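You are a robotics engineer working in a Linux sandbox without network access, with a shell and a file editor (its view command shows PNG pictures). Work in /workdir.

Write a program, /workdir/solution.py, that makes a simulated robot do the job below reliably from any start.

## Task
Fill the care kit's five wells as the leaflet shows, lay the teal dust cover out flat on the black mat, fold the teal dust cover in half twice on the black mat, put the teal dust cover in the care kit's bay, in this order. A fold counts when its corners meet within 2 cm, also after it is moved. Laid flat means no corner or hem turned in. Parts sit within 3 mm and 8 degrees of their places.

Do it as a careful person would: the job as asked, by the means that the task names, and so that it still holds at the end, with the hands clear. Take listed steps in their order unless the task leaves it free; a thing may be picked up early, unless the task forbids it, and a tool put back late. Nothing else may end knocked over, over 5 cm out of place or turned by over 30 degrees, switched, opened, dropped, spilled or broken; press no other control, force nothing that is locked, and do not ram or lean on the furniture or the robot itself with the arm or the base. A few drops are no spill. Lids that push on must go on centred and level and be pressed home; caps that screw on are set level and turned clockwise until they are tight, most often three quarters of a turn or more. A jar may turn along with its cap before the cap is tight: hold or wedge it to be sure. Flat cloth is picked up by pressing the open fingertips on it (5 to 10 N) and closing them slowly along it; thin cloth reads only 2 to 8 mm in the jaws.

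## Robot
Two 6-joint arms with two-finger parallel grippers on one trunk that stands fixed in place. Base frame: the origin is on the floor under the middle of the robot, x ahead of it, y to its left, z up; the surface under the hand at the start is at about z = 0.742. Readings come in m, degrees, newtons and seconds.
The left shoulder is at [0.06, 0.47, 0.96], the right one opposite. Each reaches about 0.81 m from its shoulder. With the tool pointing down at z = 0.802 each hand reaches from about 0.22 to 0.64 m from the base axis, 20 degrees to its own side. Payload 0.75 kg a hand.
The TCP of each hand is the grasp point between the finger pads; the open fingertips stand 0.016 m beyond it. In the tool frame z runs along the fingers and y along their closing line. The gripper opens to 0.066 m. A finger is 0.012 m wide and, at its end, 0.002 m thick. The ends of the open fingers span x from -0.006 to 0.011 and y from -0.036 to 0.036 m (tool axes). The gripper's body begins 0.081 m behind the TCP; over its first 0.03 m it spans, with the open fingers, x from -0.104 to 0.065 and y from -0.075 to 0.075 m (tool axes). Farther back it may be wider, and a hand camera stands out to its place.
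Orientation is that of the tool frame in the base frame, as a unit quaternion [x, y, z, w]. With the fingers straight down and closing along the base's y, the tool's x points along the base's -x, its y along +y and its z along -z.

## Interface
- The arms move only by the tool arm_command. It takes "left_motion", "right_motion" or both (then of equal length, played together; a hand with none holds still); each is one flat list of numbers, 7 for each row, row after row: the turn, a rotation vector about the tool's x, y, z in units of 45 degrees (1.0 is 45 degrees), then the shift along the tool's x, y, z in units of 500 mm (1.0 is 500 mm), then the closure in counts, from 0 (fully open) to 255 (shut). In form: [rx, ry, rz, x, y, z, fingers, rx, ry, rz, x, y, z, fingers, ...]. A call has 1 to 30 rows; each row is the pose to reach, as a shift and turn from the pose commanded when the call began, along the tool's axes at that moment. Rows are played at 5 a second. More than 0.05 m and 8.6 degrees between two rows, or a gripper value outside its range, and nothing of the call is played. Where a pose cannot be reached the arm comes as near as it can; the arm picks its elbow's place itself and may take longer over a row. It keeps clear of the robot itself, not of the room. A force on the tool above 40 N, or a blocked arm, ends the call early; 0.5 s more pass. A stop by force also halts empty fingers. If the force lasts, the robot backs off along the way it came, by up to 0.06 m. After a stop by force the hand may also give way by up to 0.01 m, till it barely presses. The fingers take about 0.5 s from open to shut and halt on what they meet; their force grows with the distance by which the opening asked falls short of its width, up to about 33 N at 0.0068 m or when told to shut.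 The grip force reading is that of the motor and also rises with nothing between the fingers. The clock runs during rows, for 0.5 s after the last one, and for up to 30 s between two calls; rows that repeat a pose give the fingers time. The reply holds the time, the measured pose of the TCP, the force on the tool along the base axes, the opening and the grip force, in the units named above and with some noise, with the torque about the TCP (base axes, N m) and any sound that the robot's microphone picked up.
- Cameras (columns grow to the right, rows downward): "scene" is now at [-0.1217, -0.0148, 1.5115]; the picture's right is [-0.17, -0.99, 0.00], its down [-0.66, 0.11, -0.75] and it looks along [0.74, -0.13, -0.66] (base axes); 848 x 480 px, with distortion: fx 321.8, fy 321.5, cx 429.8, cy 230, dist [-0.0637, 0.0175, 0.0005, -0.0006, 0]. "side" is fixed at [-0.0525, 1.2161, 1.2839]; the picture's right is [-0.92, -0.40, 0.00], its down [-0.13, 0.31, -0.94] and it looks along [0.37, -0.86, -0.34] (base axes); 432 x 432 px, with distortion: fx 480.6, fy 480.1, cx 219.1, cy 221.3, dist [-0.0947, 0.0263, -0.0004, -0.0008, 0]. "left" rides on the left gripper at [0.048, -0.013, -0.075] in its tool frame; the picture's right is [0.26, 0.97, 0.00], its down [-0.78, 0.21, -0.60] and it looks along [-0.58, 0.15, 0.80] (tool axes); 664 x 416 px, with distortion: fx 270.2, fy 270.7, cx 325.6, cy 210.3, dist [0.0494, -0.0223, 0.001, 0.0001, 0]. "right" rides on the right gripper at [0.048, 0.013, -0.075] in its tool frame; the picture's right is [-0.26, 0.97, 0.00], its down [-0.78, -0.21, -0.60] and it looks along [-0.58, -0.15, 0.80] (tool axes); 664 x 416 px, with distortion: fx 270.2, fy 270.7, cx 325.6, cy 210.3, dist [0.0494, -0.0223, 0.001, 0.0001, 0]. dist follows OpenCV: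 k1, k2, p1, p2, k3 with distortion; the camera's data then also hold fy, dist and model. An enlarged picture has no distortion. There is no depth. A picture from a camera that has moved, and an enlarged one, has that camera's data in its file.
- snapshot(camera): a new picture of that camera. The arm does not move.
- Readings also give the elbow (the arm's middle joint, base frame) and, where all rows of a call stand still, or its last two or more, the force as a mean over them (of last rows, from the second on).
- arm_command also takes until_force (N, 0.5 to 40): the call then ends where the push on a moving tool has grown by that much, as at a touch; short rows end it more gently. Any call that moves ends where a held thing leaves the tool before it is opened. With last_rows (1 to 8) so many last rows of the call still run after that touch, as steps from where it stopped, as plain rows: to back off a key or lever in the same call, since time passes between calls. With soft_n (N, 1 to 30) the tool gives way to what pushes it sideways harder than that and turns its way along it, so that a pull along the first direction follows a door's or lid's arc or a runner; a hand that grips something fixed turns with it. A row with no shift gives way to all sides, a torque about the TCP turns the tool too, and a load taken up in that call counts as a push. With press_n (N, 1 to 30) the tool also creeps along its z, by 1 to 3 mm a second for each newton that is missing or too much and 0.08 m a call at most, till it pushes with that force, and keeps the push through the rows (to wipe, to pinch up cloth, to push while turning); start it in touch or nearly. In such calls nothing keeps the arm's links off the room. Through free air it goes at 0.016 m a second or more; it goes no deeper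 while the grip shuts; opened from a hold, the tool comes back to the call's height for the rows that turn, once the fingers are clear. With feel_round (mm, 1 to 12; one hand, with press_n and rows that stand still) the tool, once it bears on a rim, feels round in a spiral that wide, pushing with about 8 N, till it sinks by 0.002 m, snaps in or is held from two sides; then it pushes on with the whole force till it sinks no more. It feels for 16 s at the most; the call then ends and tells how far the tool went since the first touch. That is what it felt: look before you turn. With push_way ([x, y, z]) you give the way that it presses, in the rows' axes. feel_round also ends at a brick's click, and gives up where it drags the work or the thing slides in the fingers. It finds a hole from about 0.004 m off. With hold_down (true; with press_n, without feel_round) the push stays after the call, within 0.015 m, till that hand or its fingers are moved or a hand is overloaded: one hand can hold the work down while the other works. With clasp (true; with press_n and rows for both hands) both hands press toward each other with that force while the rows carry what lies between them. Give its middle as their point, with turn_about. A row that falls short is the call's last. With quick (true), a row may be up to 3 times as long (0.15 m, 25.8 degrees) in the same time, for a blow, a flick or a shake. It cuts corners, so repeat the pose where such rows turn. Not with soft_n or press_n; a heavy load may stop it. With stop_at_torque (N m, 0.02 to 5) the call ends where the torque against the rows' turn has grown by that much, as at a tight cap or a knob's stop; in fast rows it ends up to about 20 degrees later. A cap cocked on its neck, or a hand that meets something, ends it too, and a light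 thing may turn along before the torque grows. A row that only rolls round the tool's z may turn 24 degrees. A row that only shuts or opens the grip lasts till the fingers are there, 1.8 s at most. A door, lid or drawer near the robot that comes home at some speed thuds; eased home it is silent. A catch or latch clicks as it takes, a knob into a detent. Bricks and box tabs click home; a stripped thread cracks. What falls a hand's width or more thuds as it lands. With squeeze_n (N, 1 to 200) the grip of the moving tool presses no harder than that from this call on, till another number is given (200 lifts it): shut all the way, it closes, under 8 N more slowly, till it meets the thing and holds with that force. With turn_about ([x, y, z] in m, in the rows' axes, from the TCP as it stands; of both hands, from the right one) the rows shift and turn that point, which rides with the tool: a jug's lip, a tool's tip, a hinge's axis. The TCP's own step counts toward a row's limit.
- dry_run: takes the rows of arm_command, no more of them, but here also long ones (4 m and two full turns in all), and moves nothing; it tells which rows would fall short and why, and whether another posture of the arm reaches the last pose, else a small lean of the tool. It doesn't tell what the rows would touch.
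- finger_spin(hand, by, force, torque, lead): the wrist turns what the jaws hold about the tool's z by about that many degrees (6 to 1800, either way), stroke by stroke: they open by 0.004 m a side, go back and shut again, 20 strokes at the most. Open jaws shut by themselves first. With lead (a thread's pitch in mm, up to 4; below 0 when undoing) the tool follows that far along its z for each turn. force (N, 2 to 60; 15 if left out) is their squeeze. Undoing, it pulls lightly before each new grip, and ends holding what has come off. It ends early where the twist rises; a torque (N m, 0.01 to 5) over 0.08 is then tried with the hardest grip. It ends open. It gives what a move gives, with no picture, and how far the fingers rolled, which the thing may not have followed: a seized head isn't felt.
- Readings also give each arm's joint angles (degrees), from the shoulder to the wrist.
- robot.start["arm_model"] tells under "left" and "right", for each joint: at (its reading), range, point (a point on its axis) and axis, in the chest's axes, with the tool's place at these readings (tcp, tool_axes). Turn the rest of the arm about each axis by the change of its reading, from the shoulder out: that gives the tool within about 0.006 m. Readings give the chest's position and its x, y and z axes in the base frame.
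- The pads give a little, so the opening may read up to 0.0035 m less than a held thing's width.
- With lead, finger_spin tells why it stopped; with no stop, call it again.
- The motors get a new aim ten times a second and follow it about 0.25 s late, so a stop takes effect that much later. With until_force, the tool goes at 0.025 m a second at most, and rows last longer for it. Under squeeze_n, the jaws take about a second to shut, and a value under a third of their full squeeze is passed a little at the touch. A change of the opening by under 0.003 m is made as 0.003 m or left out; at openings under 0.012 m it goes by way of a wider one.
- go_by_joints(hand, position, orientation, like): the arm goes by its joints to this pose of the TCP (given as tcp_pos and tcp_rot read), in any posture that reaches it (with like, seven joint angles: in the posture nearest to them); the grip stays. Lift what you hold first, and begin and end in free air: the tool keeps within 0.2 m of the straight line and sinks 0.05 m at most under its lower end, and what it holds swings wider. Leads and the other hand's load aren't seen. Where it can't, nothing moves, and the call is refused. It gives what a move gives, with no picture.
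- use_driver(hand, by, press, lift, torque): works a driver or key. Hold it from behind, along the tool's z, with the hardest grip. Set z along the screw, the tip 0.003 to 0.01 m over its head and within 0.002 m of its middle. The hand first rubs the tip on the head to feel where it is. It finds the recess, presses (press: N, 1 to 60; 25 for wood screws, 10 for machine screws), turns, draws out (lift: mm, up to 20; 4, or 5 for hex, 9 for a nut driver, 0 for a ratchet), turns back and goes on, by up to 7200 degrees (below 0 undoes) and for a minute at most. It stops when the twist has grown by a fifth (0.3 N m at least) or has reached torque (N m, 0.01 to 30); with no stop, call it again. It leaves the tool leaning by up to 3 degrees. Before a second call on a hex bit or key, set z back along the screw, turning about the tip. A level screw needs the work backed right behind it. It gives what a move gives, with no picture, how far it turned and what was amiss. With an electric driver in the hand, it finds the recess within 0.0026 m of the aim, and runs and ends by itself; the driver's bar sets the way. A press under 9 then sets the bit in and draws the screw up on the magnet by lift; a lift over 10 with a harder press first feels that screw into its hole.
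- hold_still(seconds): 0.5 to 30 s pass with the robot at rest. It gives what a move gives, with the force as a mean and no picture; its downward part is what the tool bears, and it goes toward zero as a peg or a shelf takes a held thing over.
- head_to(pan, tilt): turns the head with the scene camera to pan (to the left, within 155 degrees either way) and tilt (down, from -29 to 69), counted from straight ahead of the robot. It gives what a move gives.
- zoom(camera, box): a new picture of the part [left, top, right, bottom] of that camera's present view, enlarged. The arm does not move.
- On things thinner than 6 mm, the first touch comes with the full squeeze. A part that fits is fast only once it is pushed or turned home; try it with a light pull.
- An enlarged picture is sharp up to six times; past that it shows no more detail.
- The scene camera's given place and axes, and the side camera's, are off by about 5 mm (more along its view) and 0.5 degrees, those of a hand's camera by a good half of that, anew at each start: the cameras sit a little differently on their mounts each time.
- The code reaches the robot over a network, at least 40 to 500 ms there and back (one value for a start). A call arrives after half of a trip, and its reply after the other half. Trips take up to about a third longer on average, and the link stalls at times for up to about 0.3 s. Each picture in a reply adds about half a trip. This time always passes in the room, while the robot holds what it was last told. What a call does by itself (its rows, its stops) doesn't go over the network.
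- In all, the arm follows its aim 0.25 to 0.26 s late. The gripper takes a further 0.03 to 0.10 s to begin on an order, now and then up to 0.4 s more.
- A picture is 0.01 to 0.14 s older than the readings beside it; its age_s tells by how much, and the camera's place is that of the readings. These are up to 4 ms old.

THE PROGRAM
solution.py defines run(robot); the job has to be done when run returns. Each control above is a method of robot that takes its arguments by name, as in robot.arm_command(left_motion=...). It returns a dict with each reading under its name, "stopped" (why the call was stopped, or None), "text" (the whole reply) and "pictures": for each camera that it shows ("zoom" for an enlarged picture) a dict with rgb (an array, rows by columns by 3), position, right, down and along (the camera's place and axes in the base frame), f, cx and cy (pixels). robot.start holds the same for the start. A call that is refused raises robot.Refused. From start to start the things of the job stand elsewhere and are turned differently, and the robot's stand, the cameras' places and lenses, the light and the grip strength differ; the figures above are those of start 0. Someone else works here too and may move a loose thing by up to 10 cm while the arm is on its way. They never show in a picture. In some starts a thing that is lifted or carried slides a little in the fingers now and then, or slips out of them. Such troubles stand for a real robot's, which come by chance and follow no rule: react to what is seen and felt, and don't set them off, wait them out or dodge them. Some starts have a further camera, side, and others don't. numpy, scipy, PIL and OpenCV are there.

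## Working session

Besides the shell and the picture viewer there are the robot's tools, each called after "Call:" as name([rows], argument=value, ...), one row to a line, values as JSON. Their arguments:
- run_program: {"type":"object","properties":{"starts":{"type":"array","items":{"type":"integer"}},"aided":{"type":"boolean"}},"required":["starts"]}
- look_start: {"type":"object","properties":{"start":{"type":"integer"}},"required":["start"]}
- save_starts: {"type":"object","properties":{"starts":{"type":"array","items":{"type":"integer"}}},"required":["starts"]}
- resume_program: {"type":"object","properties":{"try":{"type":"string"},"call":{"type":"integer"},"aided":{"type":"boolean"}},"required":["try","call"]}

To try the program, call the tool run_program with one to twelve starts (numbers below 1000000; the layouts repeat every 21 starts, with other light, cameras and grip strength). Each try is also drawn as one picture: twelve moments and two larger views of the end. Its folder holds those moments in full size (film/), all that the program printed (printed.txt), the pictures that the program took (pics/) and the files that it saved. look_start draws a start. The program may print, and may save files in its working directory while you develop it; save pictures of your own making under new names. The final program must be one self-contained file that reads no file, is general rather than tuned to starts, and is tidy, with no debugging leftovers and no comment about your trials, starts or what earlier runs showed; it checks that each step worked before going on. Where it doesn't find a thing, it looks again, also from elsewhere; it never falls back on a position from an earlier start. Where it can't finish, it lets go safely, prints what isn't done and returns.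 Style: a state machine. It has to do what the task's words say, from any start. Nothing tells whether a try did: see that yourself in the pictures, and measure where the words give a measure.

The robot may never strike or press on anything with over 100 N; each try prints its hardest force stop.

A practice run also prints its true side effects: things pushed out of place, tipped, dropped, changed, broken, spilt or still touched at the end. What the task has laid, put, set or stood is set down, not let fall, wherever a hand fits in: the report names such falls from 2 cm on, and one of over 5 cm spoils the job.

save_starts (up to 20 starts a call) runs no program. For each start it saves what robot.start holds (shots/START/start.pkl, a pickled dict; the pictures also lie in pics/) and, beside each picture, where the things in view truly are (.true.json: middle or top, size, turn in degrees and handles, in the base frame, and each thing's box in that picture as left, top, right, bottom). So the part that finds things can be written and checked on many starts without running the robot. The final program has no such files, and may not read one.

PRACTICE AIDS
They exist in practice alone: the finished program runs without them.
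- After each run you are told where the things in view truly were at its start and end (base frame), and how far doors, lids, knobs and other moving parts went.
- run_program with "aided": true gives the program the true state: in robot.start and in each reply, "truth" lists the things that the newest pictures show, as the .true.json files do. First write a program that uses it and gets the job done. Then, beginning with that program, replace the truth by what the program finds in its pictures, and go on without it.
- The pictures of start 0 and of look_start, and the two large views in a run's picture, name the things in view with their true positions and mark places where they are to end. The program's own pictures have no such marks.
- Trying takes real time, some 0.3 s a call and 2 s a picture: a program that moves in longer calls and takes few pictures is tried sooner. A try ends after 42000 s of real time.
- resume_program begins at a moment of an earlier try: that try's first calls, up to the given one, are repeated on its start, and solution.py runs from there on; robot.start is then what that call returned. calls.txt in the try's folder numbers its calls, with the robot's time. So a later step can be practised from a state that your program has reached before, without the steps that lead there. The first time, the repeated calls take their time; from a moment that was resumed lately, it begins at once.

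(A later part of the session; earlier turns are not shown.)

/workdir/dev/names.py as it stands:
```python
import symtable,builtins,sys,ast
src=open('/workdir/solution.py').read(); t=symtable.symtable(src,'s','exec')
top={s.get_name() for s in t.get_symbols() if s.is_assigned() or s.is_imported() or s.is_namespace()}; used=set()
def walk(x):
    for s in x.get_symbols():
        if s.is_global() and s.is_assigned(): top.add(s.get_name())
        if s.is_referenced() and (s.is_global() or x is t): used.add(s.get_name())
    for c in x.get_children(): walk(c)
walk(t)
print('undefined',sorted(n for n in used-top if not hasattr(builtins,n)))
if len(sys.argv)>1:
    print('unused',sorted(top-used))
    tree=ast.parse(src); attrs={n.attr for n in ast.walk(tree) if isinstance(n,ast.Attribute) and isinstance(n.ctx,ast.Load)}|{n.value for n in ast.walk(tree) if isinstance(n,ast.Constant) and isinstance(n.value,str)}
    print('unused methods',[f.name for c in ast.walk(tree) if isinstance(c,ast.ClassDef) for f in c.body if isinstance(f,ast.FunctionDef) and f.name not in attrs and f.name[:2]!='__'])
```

```bash
cd /workdir/dev; sed -n 168,365p p8_job.py
```

```text
        """Level places with room round them, the cheapest first."""
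        spots = Grid(self.mat.centre - [0.17, 0.25], self.mat.centre + [0.14, 0.58], 0.02).xy.reshape(-1, 2)
        room = np.min([block.aside(spots) for block in blocks], 0) - item.radius
        edge = abs((abs(self.mat.local(spots)) - MAT_HALF).max(1)) - item.radius
        costs = np.where((room > 0.025) & (edge > 0.006), cost(spots) + 40 * np.maximum(0.07 - room, 0), np.inf)
        return [at(spots[k], self.base_at(spots[k])) for k in np.argsort(costs)[:24] if costs[k] < np.inf]

    def moves(self):
        """Ways to get the container into its well or nearer to that, the most direct first."""
        item, place, seat = ITEMS[self.number], self.places[self.number], self.kit.seat(self.number)
        arms, others = list(self.rig.arms.values()), self.around(self.number)
        blocks = others + [self.kit.block] * bool(self.kit.block.aside(middle_of(item, place)) > 0)

        def stretch(spots):
            return sum(40 * np.maximum(length(spots - arm.shoulder[:2]) - 0.55, 0) for arm in arms) + 8 * abs(spots[:, 0] - 0.38)

        if stands(place):
            yield plan_move(arms, item, place, seat, others, True)
        for spot in self.free_spots(item, others + [self.kit.block], stretch):
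            move = length(spot - place.foot) > 0.03 and plan_move(arms, item, place, Place(spot, UP), blocks)
            if move and plan_move(arms, item, move.goal, seat, others, True):
                yield move
        near = self.free_spots(item, others + [self.kit.block],
                               lambda spots: 10 * length(spots - [0.38, np.clip(place.foot[1], -0.35, 0.45)]))[::3]
        for spot in near:
            yield plan_move(arms, item, place, Place(spot, UP), blocks)
        for spot, arm in itertools.product(near, arms):
            yield plan_move([arm], item, place, lying(item, spot, arm.bearing(spot) + 180, spot[2]), blocks)

    def plan_item(self):
        self.move = next(filter(None, self.moves()), None)
        if self.move is None:
            self.tries[self.number] += 3
            raise Trouble(f"no hand can take the {ITEMS[self.number].name} where it is")
        hook("plan", self)
        return "grasp"

    def grasp(self):
        """Looks at the container again from just above, and takes it."""
        rig, move, item, place = self.rig, self.move, ITEMS[self.number], self.places[self.number]
        name, arm, opening = move.name, rig[move.name], clear_opening(item)
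        upright_on_base = place.axis[2] > 0.999 and self.kit.block.aside(place.foot) > 0
        sightings = [] if upright_on_base else [sight_near(rig.enlarge(hull_points(item, place), 12), item, place, 0.01)]
        above = block_of(item, place).top + (0.015 if upright_on_base else 0.06)
        hover = lifted(arm, grip_pose(place, move.take, move.height, move.depth), above)
        self.blocks = self.around(None) + [self.kit.block]
        travel(rig, {name: hover, **self.resting([OTHER[name]])}, self.blocks, opening, 0.87)
        camera = rig.look(name)
        sightings.append(sight_near(camera, item, place, 0.01 if upright_on_base else 0.05))
        if None in sightings:
            raise Trouble(f"the {item.name} is no longer where it was")
        if upright_on_base:
            seen, share = fit_place(item, sightings, place, 0.01 * np.eye(3)[:2])
        else:
            seen, share = fit_place(item, sightings, place, 0.02 * np.eye(3), 15 * np.eye(3))
        hook("grasp", self, camera, place, seen, share)
        if share < 0.3:
            raise Trouble(f"the {item.name} does not stand as it did")
        self.places[self.number] = seen
        if length(middle_of(item, seen) - middle_of(item, place)) > 0.01 or seen.axis @ place.axis < 0.985:
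            self.tries[self.number] += 1
            return "plan_item" if self.tries[self.number] < 7 else "next_item"
        pose = grip_pose(seen, swing_onto(place.axis, seen.axis) @ move.take, move.height, move.depth)
        if not rig.move({name: [pose]}, 0.08):
            raise Trouble(f"the hand was stopped at the {item.name}")
        rig.settle({name: pose}, 0.0012, 2)
        for _ in range(2):
            if rig.jaws([name], 0.0, squeeze_n=SQUEEZE):
                break
        if not grips(arm, item):
            self.release(opening)
            raise Slip(f"the fingers missed the {item.name}")
        camera = rig.look(name)
        sighting = sight_near(camera, item, seen, 0.005)
        if upright_on_base and sighting is not None:
            seen = fit_place(item, [sighting], seen, 0.0004 * np.eye(3)[:2])[0]
        self.load = Load(arm, item, seen, camera)
        hook("held", self, camera)
        return "deliver"

    def bring(self, place, axes):
        """Carries the load to this place in the air."""
        load, name = self.load, self.move.name
        goal = load.pose_for(place, axes)
        goal = leaned(load.arm, goal[0] + goal[1] @ TIP, goal[1], 0.587)
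        lowest = load.arm.tip[2] + 0.025
        postures = route(self.rig, {name: goal}, self.around(self.number) + [self.kit.block],
                         lowest + np.arange(0, 0.17, 0.02), load.points)
        carry_along(self.rig, postures)
        if not load.held():
            raise Slip(f"the {load.item.name} has slipped")
        self.rig.arrive(postures)

    def deliver(self):
        """Carries the container to just above its goal, and looks how it sits in the hand."""
        move, load = self.move, self.load
        goal = self.kit.seat(self.number, WELL_Z + 0.032) if move.packs else Place(move.goal.foot + 0.02 * UP, move.goal.axis)
        self.bring(goal, move.put)
        camera = self.rig.look(move.name)
        hook("over", self, camera)
        load.review(camera)
        if not move.packs:
            return "set_down"
        grown = load.item._replace(radius=load.item.radius + 0.0015)
        kit, shares = fit_kit(camera, self.kit, self.screens(self.kit) + [hull_points(grown, load.place, -0.002)])
        hook("wells", self, kit, shares)
        if shares[self.number] > 0.4 or shares.sum() > 0.8:
            self.kit = kit
            return "insert"
        self.tries[self.number] += 1
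        self.bring(Place(self.places[self.number].foot + 0.02 * UP, UP), move.take)
        self.move = move._replace(goal=self.places[self.number], put=move.take, packs=False)
        return "set_down"

    def lower(self, place, rows):
        """Takes the load on to a place just below; returns by how much it stays above it."""
        rig, name = self.rig, self.move.name
        rig.send({name: rig.creep(name, self.load.pose_for(place, self.move.put), rows)})
        hook("lowered", self, place)
        if not self.load.held():
            raise Slip(f"the {self.load.item.name} has slipped")
        return self.load.place.foot[2] - place.foot[2]

    def release(self, opening):
        name, self.load = self.move.name, None
        self.rig.move({name: [self.rig[name].pose]}, opening=opening, squeeze_n=200)

    def set_down(self):
        goal = self.move.goal
        self.lower(Place(goal.foot + 0.006 * UP, goal.axis), 2)
        for depth in (0.002, 0.005):
            if self.lower(Place(goal.foot - depth * UP, goal.axis), 2) > 0.0015:
                break
        seen = self.load.place
        self.places[self.number] = Place(at(seen.foot, goal.foot[2]), goal.axis)
        self.release(clear_opening(ITEMS[self.number]))
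        return "plan_item" if stands(goal) and self.tries[self.number] == 1 else "next_item"

    def feel_for_well(self):
        """Lets the foot of the load circle on the rim till it sinks; True if it has."""
        rig, load, name = self.rig, self.load, self.move.name
        rig.move({name: [load.arm.pose]})
        rig.send({name: [np.r_[load.arm.aim, load.arm.grip]] * 3}, press_n=9, feel_round=4, push_way=(-load.axis).tolist())
        load.arm.aim, load.arm.adrift = load.arm.q - load.arm.play(load.arm.q)[0], True
        hook("felt", self)
        return not load.review(rig.look(name)) and load.place.foot[2] < WELL_Z - 0.003

    def insert(self):
        """Lowers the container into its well, feeling for it if it meets the rim, and presses it home."""
        rig, number, load, name = self.rig, self.number, self.load, self.move.name
        for height, rows in ((0.015, 3), (0.007, 2)):
            self.lower(self.kit.seat(number, WELL_Z + height), rows)
        rig.settle({name: load.pose_for(self.kit.seat(number, WELL_Z + 0.005), self.move.put)}, 0.0008, 2)
        blocked = any(self.lower(self.kit.seat(number, WELL_Z - depth), 2) > 0.0027 for depth in (0.0, 0.0035, 0.008))
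        if not blocked or self.feel_for_well():
            for depth in (0.002, 0.005):
                if self.lower(Place(at(load.place.foot, FLOOR_Z - depth), UP), 3) > 0.002:
                    break
            camera = rig.look(name)
            hook("home", self, camera)
            if not load.review(camera) and load.place.foot[2] < FLOOR_Z + 0.012:
                self.places[number] = self.kit.seat(number)
                self.packed.add(number)
                self.release(clear_opening(load.item, True))
                self.blocks = self.around(None) + [self.kit.block]
                return "next_item"
        self.tries[number] += 1
        if self.tries[number] >= 7:
            raise Trouble(f"the {load.item.name} does not go into its well")
        return "deliver"

    def recover_item(self):
        """Puts back what the hand still holds, and starts on the container afresh."""
        if self.load is not None and self.load.held():
            place = self.places[self.number]
            self.bring(Place(place.foot + 0.02 * UP, place.axis), self.move.take)
            self.move = self.move._replace(goal=place, put=self.move.take, packs=False)
            self.set_down()
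        elif self.load is not None:
            self.release(clear_opening(self.load.item))
            self.rig.wait(2.0)
        return "next_item"

    # ------------------------------------------------------------ spreading the cloth

    def see_cloth(self, tag):
        for grow in ((0.04, 0.08), (0.2, 0.45)):
            camera = self.rig.enlarge(at(self.mat.place((MAT_HALF + grow) * [[-1, -1], [1, -1], [1, 1], [-1, 1]]), MAT_Z))
            self.cloth = find_cloth(camera)
            hook("see", self, camera, tag)
            if self.cloth is not None and (self.holder or not self.cloth.cut_off):
                break
        if self.cloth is None:
            raise Trouble("the dust cover is not in sight")
        return self.cloth

    def lies_flat(self, cloth):
        """True if the silhouette is the whole rectangle, on the mat and with four sharp corners."""
```

```bash
cd /workdir/dev; cat devkit.py exp45.py; cat mk.sh
```

```text
# ================= DEV
import pickle, time, os, json, io, glob
np.set_printoptions(precision=4,suppress=True,linewidth=200)
class Spy:
    def __init__(s,robot): s._r=robot; s.start=robot.start; s.Refused=robot.Refused; s.n=0; s.truth=robot.start.get('truth'); s.t=robot.start.get('t',0); s.last=robot.start
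    def __getattr__(s,k):
        f=getattr(s._r,k)
        def g(**kw):
            s.n+=1; r=f(**kw)
            if r.get('truth'): s.truth=r['truth']
            if 't' in r: s.t=r['t']; s.last=r
            if r.get('stopped'): print('   [stopped]',s.n,r['stopped'])
            for line in str(r.get('text','')).split('\n'):
                if 'out of reach' in line and k!='dry_run': print('   [reply]',s.n,line[:200])
            for key in r:
                if 'short' in key or 'sound' in key or 'hear' in key: print('   [reply]',s.n,key,r[key])
            return r
        return g
    def thing(s,n):
        for t in s.truth or []:
            if n in t['name']: return t
LOG=[]
def keep(job,cam,tag,**kw):
    d=dict(cam.__dict__); d.update(tag=tag,n=job.rig.robot.n,truth=job.rig.robot.truth,poses={h:(*job.rig[h].pose,job.rig[h].opening) for h in HANDS},**kw)
    with open('log.pkl','ab') as f: pickle.dump(d,f)
    return cam
def start_key(robot):
    s=robot.start['pictures']['scene']; return '%.1f_%.1f_%.1f'%(s['f'],s['cx'],s['cy'])
def ckpt(job,**kw):
    rig=job.rig; spy=rig.robot; rig.robot=None; head=rig.head
    if head is not None: rig.head=copy.copy(head); rig.head.rgb=None
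    with open('ckpt_%d.pkl'%spy.n,'wb') as f: pickle.dump(dict(key=np.r_[spy.t,spy.last['left_tcp_pos'],spy.last['right_tcp_pos']],n=spy.n,blob=dumps(job),kw=kw),f)
    rig.robot=spy; rig.head=head
class _P(pickle.Pickler):
    def persistent_id(s,o):
        if isinstance(o,type) and globals().get(o.__name__) is o and o.__module__==Job.__module__: return o.__name__
class _U(pickle.Unpickler):
    def persistent_load(s,n): return globals()[n]
def dumps(o):
    b=io.BytesIO(); _P(b,protocol=2).dump(o); return b.getvalue()
def loads(b): return _U(io.BytesIO(b)).load()
def resumed(robot):
    st=robot.start; key=np.r_[st['t'],st['left_tcp_pos'],st['right_tcp_pos']]; best=None
    for fn in glob.glob('/workdir/runs/*/ckpt_*.pkl'):
        d=pickle.load(open(fn,'rb')); e=abs(d['key']-key)@np.r_[.01,np.ones(6)]
        if best is None or e<best[0]: best=e,fn,d
    print('resumed from',best[:2]); job=loads(best[2]['blob']); spy=Spy(robot); spy.n=best[2]['n']; job.rig.robot=spy; job.rig.note(dict(st,stopped=None)); job.kw=best[2]['kw']
    return spy,job,job.rig
def use_cal(job,fn):
    d=pickle.load(open(fn,'rb')); rig=job.rig
    for h in HANDS: rig[h].fit=d[h]
    job.mat=Mat(*d['mat']); rig.head_turn,rig.head_shift=d['head']; rig.look('scene')
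def quick_setup(robot):
    if robot.start['t']>0: return resumed(robot)
    spy=Spy(robot); job=Job(spy); rig=job.rig; fn='/workdir/dev/cache/cal_%s.pkl'%start_key(robot)
    job.survey()
    if os.path.exists(fn): use_cal(job,fn)
    else:
        job.calibrate(); d={h:rig[h].fit for h in HANDS}; d['mat']=(job.mat.centre,job.mat.turn); d['head']=(rig.head_turn,rig.head_shift)
        pickle.dump(d,open('cal_%s.pkl'%start_key(robot),'wb'))
    return spy,job,rig
def dev_blocks(job):
    c=job.mat.centre; job.kit=Kit([.3285,c[1]-.395],0)
    return [job.kit.block]+[block_of(ITEMS[k],job.kit.seat(k)) for k in range(5)]+(find_leaflet(job.rig.head,job.mat) or [Block(c+[.33,0.03],.85,half=(.1,.25)),Block(c+[.37,0.03],1.01,half=(.08,.25))])
def gaps(job,tag):
    t=job.rig.robot.thing('cover')
    if t is None: return print(tag,'no truth')
    C=np.array(t['own_corners']); D=length(C[:,None]-C[None]); P=length(C[:,None,:2]-C[None,:,:2])
    print('G %-9s n%d t%.0f top %.3f rel %s max %.0f plan %.0f sides %s w %s'%(tag,job.rig.robot.n,job.rig.robot.t,t['top_z'],np.round((C-np.r_[C[:,:2].mean(0),MAT_Z])*1e3).astype(int).tolist(),D.max()*1e3,P.max()*1e3,np.round(length(C-np.roll(C,-1,0))*1e3).astype(int),[round(job.rig[h].opening*1e3,1) for h in HANDS]))
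def mine(job):
    """true corners in the program's frame"""
    C=own(job.rig.robot); c=job.mat.centre[1]; c=min((.12,.07,-.08,-.18),key=lambda v:abs(v-c)); return np.c_[job.mat.place(C[:,:2]-[.48,c]),C[:,2]]
def frame(job,tag,origin=None,bay=False):
    if job.rig.robot.thing('cover') is None or job.along is None or tag in('ridge','hanging'): return
    C=mine(job); F=np.array([job.along,job.out]) if not(bay or tag=='laid') else np.array([[0,1],[-SIDE[job.turner],0]])
    o=C[:,:2].mean(0) if origin is None else origin[:2]; R=np.c_[(C[:,:2]-o)@F.T,C[:,2]-MAT_Z]*1e3
    if tag=='strip':
        i=int(np.argmin(C[:,0])); job.order=[i,i^1,3-(i^1),3-i]
    R=R[getattr(job,'order',[0,1,2,3])]; print('F %-8s'%tag,R.round().astype(int).tolist(),'w',[round(job.rig[h].opening*1e3,1) for h in HANDS])
def own(spy): return np.array(spy.thing('cover')['own_corners'])
def status(rig,h,goal=None,tag=''):
    a=rig[h]; p,R=a.pose
    print('%s n%d t%.1f %s tip'%(tag,rig.robot.n,rig.robot.t,h[0]),a.tip,'' if goal is None else 'err %s %s dq %s'%(((p-goal[0])*1e3).round(1),np.degrees(rotvec(R@goal[1].T)).round(1),np.degrees(a.q-a.solve(*goal,a.q)).round(2)),'F',a.force,'w',a.opening,lean(rig,h))

import builtins
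def print(*a,**k):
    with open('out.txt','a') as f: builtins.print(*a,**k,file=f)
def cover(spy):
    t=spy.thing('cover')
    return None if t is None else 'open %.2f top %.3f corners %s'%(t['lies_open'],t['top_z'],t['own_corners'])
_send=Rig.send
def _logged_send(self,tracks,**o):
    ok=_send(self,tracks,**o)
    with open('joints.pkl','ab') as f:
        pickle.dump(dict(n=self.robot.n,ok=ok,moved=list(tracks),**{h:(self[h].aim.copy(),self[h].q.copy(),self[h].force,np.array(self.robot.last[h+'_torque']),self[h].adrift,self[h].jacobian(*[self[h].chain(self[h].q)[i] for i in (0,2,3)]),self[h].load(*[self[h].chain(self[h].q)[i] for i in (0,2,3)])) for h in HANDS}),f)
    return ok
Rig.send=_logged_send
def variant(tag):
    for k in range(100):
        try: os.mkdir('/workdir/dev/cache/var_%s_%d'%(tag,k)); return k
        except FileExistsError: pass
def lean(rig,h): R=rig[h].pose[1]; return 'bank %.2f tilt %.2f'%(np.degrees(np.arcsin(R[2,1])),np.degrees(np.arcsin(R[2,0])))
def corners_txt(spy):
    t=spy.thing('cover')
    if t is None: return None
    C=np.array(t['own_corners']); return 'open %.2f top %.3f %s sides %s diag %s'%(t['lies_open'],t['top_z'],C.tolist(),length(C-np.roll(C,-1,0)).round(3),length(C[:2]-C[2:]).round(3))
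PICS={'hover':False,'down':False,'lift':True}
def item_truth(spy,k):
    t=spy.thing(('tub','bottle','tap tube','gun','vial')[k] if k else 'grease tub'); return t and (t['centre'],t['tilt'])
def in_hand(job):
    t=item_truth(job.rig.robot,job.number); l=job.load
    return t and 'true-believed %s tilt %s believed %.1f'%(((np.array(t[0])-middle_of(l.item,l.place))*1e3).round(0),t[1],np.degrees(np.arccos(min(1,l.place.axis[2]))))
def hook(kind,*a):
    if kind=='kit': job,cam,sh=a; keep(job,cam,'kit'); print('  kit',job.kit.centre,round(job.kit.turn,2),sh.round(2),'true bay',(job.rig.robot.thing('bay') or {}).get('top'))
    elif kind=='left': keep(a[0],a[1],'left')
    elif kind=='seated' and (length(a[2])>.004 or a[3]<.38): job,k,d,sh=a; print('  seated?',k,(d*1e3).round(1),round(sh,2),item_truth(job.rig.robot,k))
    elif kind=='found':
        job,k,f=a
        if job.places[k].axis[2]<.99 or max(x[0] for x in f)<1.5: print('  found',k,[round(x[0],2) for x in f],job.places[k],item_truth(job.rig.robot,k))
    elif kind=='plan': v=a[0].move; print('  PLAN',a[0].number,v.name,'packs' if v.packs else v.goal,'lean %.0f az %.0f > %.0f'%(np.degrees(np.arccos(min(1,-v.take[2,2]))),azimuth_of(v.take),azimuth_of(v.put)))
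    elif kind=='grasp': job,cam,p,q,sh=a; keep(job,cam,'grasp%d%s'%(job.number,job.move.name[0])); print('  hover shift',((q.foot-p.foot)*1e3).round(1),'share %.2f'%sh,q.axis,item_truth(job.rig.robot,job.number))
    elif kind=='at': job,pose=a; print('  at err',((job.load.arm.pose[0]-pose[0])*1e3).round(1),'hold',job.load.foot,job.load.axis)
    elif kind=='over': job,cam=a; keep(job,cam,'over%d%s'%(job.number,job.move.name[0]),load=tuple(job.load.place)); print('  over w %.4f'%job.load.arm.opening,in_hand(job))
    elif kind=='review': l,m,f,sw=a; print('  review match %.2f slide %.1f swing %d'%(m,(f-l.foot)@l.axis*1e3,sw))
    elif kind in('held','home'):
        job=a[0]; cam=a[1]; keep(job,cam,'%s%d%s'%(kind,job.number,job.move.name[0]),load=tuple(job.load.place)); print('  ',kind,in_hand(job))
    elif kind=='astray': rig,h,q=a; print('  ASTRAY',h,np.degrees(rig[h].q-q).round(1))
    elif kind=='wells': job,k,sh=a; print('  wells',((k.seat(job.number).foot-job.kit.seat(job.number).foot)*1e3).round(1),round(k.turn-job.kit.turn,2),sh.round(2))
    elif kind=='lowered': job,p=a; l=job.load; print('  lowered %.3f err'%p.foot[2],((l.place.foot-p.foot)*1e3).round(1),'tilt',np.degrees(l.place.axis[:2]).round(1),'F',l.arm.force,'w',l.arm.opening)
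    elif kind=='felt': print('  FELT',in_hand(a[0]))
    elif kind in('hover','down','shut','lift'):
        rig,P=a
        for h,p in P.items():
            if kind=='hover': print('  PINCH',h,'cost %.2f'%p.cost,p.point,'w %.3f az %.0f tilt %.0f'%(p.opening,p.azimuth,p.tilt),p.layers,p.still)
            else: status(rig,h,None,'  '+kind+' off %s'%((rig[h].pose[0]-p.pose(.035*(kind=='lift'),None if kind=='down' else 0)[0])*1e3).round(1))
            if PICS.get(kind): keep(JOB,rig.look(h),kind+h[0])
    elif kind=='open':
        rig,P=a; print('  opened',corners_txt(rig.robot))
        for h in P: keep(JOB,rig.look(h),kind+h[0])
    elif kind=='see':
        job,cam,tag=a; keep(job,cam,tag); print('SEE',tag,job.rig.robot.n,corners_txt(job.rig.robot),'area',job.cloth and round(job.cloth.area,4))
        if tag in('strip','rough','packet'): gaps(job,tag); print('   rect',job.cloth.rectangle())
    elif kind=='stage': gaps(a[0],a[1]); frame(a[0],a[1])
    elif kind=='note': print('  ',*a)
    elif kind=='eye':
        job,h,tag=a; keep(job,job.rig.look(h),tag,along=job.along,out=job.out,turner=h,mat=(job.mat.centre,job.mat.turn)); frame(job,tag,job.rig[h].tip)
    elif kind=='both':
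        job,h,tag=a; tip=job.rig[h].tip; kw=dict(along=job.along,out=job.out,tail=job.tail,turner=h,mat=(job.mat.centre,job.mat.turn))
        keep(job,job.rig.enlarge(np.array([tip+[dx,dy,dz] for dx in(-.08,.08) for dy in(-.1,.1) for dz in(-.02,.03)])),tag+'H',**kw)
        keep(job,job.rig.look(h),tag,**kw); frame(job,tag,tip)
    elif kind=='corner':
        job,cam,tag,near,c=a; keep(job,cam,tag); F=np.array([job.along,job.out]); print('  corner',tag,'-guess',((c-near)@F.T*1e3).round()); frame(job,tag,c)
    elif kind=='stack':
        job,tag=a; C=mine(job); c=C.mean(0); frame(job,tag,None,tag=='bay')
        if length(C-c).max()<.06:
            keep(job,job.rig.enlarge(at(c[:2]+[[-.08,-.1],[.06,.1],[-.08,.1],[.06,-.1]],MAT_Z)),'stack'+tag)
            if tag=='bay':
                travel(job.rig,{'right':leaned(job.rig['right'],at(c[:2]+[.035,-.03],MAT_Z+.075),attitude(-45))},job.blocks,FULL_OPENING); keep(job,job.rig.look('right'),'close'); job.park()
    elif kind=='jib':
        job,O,ex,ey=a; F=np.array([at(ex,0),at(unit(ey),0),UP]); O=at(O,MAT_Z)
        print('  JIB tip',(F@(job.rig['right'].tip-O)*1e3).round().astype(int),'corners',((own(job.rig.robot)-O)@F.T*1e3).round().astype(int).tolist())
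    elif kind=='half':
        job=a[0]; m=(job.rig['left'].tip+job.rig['right'].tip)/2; keep(job,job.rig.enlarge(np.array([m+[dx,dy,dz] for dx in(-.17,.15) for dy in(-.27,.27) for dz in(0,-.1)])),'half'); gaps(job,'half')
    elif kind=='ridge':
        gaps(a[0],'ridge')
    elif kind=='hanging' and not PICS.get('hanging'): gaps(a[0],'hanging')
    elif kind=='hanging':
        job=a[0]; m=(job.rig['left'].tip+job.rig['right'].tip)/2; d=job.rig['left'].tip-m; d=d+unit(d)*.04; keep(job,job.rig.enlarge(np.array([m+d+[0,0,.02],m-d+[0,0,.02],m+d+[-.02,0,-.19],m-d+[-.02,0,-.19]])),'hanging'); gaps(job,'hanging')
    elif kind=='hung':
        job=a[0]; y=job.mat.centre[1]; keep(job,job.rig.enlarge(np.array([[.205,y-.28,1.02],[.205,y+.28,1.02],[.205,y,.72]])),'hung'); print('HUNG',corners_txt(job.rig.robot),[job.rig[h].opening for h in HANDS])
    elif kind=='laid':
        job=a[0]; C=mine(job); print('LAID',[(np.round((C[np.argmin(length(C-job.rig[h].tip))]-job.rig[h].tip)*[1,SIDE[h],1]*1e3).tolist(),round(job.rig[h].opening*1e3,1)) for h in HANDS])
    elif kind=='folded':
        job,goals=a
        for h in goals: status(job.rig,h,None,'  folded goal %s'%goals[h]); keep(job,job.rig.look(h),'folded'+h[0])
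        print('  ',corners_txt(job.rig.robot))
    elif kind=='bay':
        job=a[0]; x,y=job.kit.bay; keep(job,job.rig.enlarge(at([[x-.25,y-.16],[x-.25,y+.16],[x+.2,y-.16],[x+.2,y+.16]],MAT_Z)),'bay'); print('BAY',corners_txt(job.rig.robot)); gaps(job,'bay')
ITEM_STATES=('next_item','search','plan_item','grasp','deliver','set_down','insert','recover_item')
def drive(job,state,limit,until=()):
    global JOB; JOB=job; spy=job.rig.robot; import traceback; fails=0
    while state and spy.t<limit and state not in until:
        print('== STATE',state,spy.n,'t %.0f'%spy.t); ckpt(job,state=state)
        try: state=getattr(job,state)()
        except Trouble as e:
            print('SLIP' if isinstance(e,Slip) else 'TROUBLE',e); fails+=1
            state=None if state.startswith('recover') or fails>9 else 'recover_item' if state in ITEM_STATES else 'recover'
        except Exception: print(traceback.format_exc()); break
    print('== END',state,spy.n,spy.t); ckpt(job,state=state); return state
def clear_items(job):
    rig=job.rig; arm=rig['left']; c=job.mat.centre[1]; P=[]
    for k in range(5):
        t=item_truth(rig.robot,k)
        if t and t[0][1]<c+.42: P.append((np.array(t[0][:2]),ITEMS[k].radius))
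    path=[]
    for p,r in sorted(P,key=lambda e:-e[0][1]):
        w=ITEMS[0].radius; a=p-[0,r+.018]; b=np.array([np.clip(p[0],.33,.66),c+.45])
        path+=[leaned(arm,at(s,z),attitude(-90,0),.58) for s,z in((a,.87),(a,.752),(b,.752),(b-[0,.02],.87))]
    if not path: return
    try:
        travel(rig,{'left':path[0]},job.blocks,.006)
        for i in range(0,len(path),4):
            if not rig.move({'left':path[i:i+4]},.22): rig.move({'left':[lifted(arm,arm.pose,.9)]})
    except Trouble as e: print('clear',e)
    job.park()
_hook=hook
def near_truth(job,p,d,r=70):
    C=mine(job); R=np.c_[(C[:,:2]-p)@np.array([d,normal_of(d)]).T,C[:,2]-MAT_Z]*1e3
    return {i:v.round().astype(int).tolist() for i,v in enumerate(R) if length(v)<r}
def outside_view(job,name,side,tag):
    out=unit(sum(job.outward(side))); arm=job.rig[name]
    try:
        travel(job.rig,{name:upright(arm,at(job.corners[side]+.02*out,MAT_Z+.085),heading(-out))},job.blocks,FULL_OPENING,.83)
        keep(job,job.rig.look(name),tag,corner=job.corners[side],side=side,ahead=job.ahead,mat=(job.mat.centre,job.mat.turn))
    except Trouble as e: print('view',e)
def hook(*a):
    try: hook1(*a)
    except Trouble as e: print('hook',e)
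    except Exception:
        import traceback; print(traceback.format_exc())
def hook1(kind,*a):
    if kind=='stroke':
        rig,S,tag=a
        if tag in('lifted','shut'):
            for n in S: keep(JOB,rig.look(n),tag+n[0])
        for n,s in S.items():
            if tag=='down': print('  STROKE',n,'out %.0f az %.0f tilt %d steep %.0f'%(heading(s.out),s.azimuth,s.tilt,np.degrees(s.steepest)),'corners',near_truth(JOB,s.corner,s.out))
            if tag=='shut': print('    shut tip',((rig[n].tip-at(s.pin,MAT_Z))*1e3).round(1),'w %.1f'%(rig[n].opening*1e3),near_truth(JOB,s.pin,s.out))
            if tag=='lifted': print('    lifted',n,'w %.1f z %.0f'%(rig[n].opening*1e3,(rig[n].tip[2]-MAT_Z)*1e3),near_truth(JOB,rig[n].tip[:2],s.out))
    elif kind=='picture': job,cam,tag=a; keep(job,cam,tag,corners=dict(job.corners),ahead=job.ahead,mat=(job.mat.centre,job.mat.turn))
    elif kind=='flat': job,c,t=a; print('  FLAT',[(near_truth(job,p,np.array([1.,0])),((q-p)*1e3).round().tolist()) for p,q in zip(c,t)])
    elif kind=='corner': job,n,seen=a; print('  corner',n,'moved',((seen-job.corners[n])*1e3).round(),near_truth(job,seen,np.array([1.,0]),50))
    elif kind=='landed':
        job,sides,tag=a
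        if tag=='landed': job.rig.look('scene')
        else: job.see_near_hem(list(sides.values()))
        for n,side in sides.items(): print('    %s %s tip'%(tag,side),((job.rig[n].tip-at(job.corners[side],MAT_Z))*1e3).round(),near_truth(job,job.corners[side],np.array([1.,0])))
        if tag=='ironed':
            for n,side in sides.items(): outside_view(job,n,side,'eye'+side[0])
    elif kind=='laid_in': job=a[0]; keep(job,job.rig.look('right'),'laid'); print('    laid',near_truth(job,job.rig['right'].tip[:2],way(-45),400))
    else: _hook(kind,*a)
def run(robot):
    global JOB
    spy,job,rig=quick_setup(robot); JOB=job; PICS.clear()
    if robot.start['t']>0:
        fresh=Job.__init__; d=dict(job.__dict__); r=job.rig
        for k,v in dict(ahead=None,corners=None).items(): job.__dict__.setdefault(k,v)
        st=job.kw.get('state','inspect')
        if st in('fold_once','flat'): st='inspect'
        drive(job,st,spy.t+300,('recover',)); return
    if drive(job,'next_item',450,('inspect',))!='inspect':
        job.blocks=dev_blocks(job)
    if drive(job,'inspect',spy.t+280,('fold_once',))=='fold_once': drive(job,'fold_once',spy.t+250,('recover',))
#!/bin/sh
cd /workdir/dev; cat p[0-8]*.py devkit.py "$@" > ../solution.py; python3 -m py_compile ../solution.py && echo built
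python3 names.py
```

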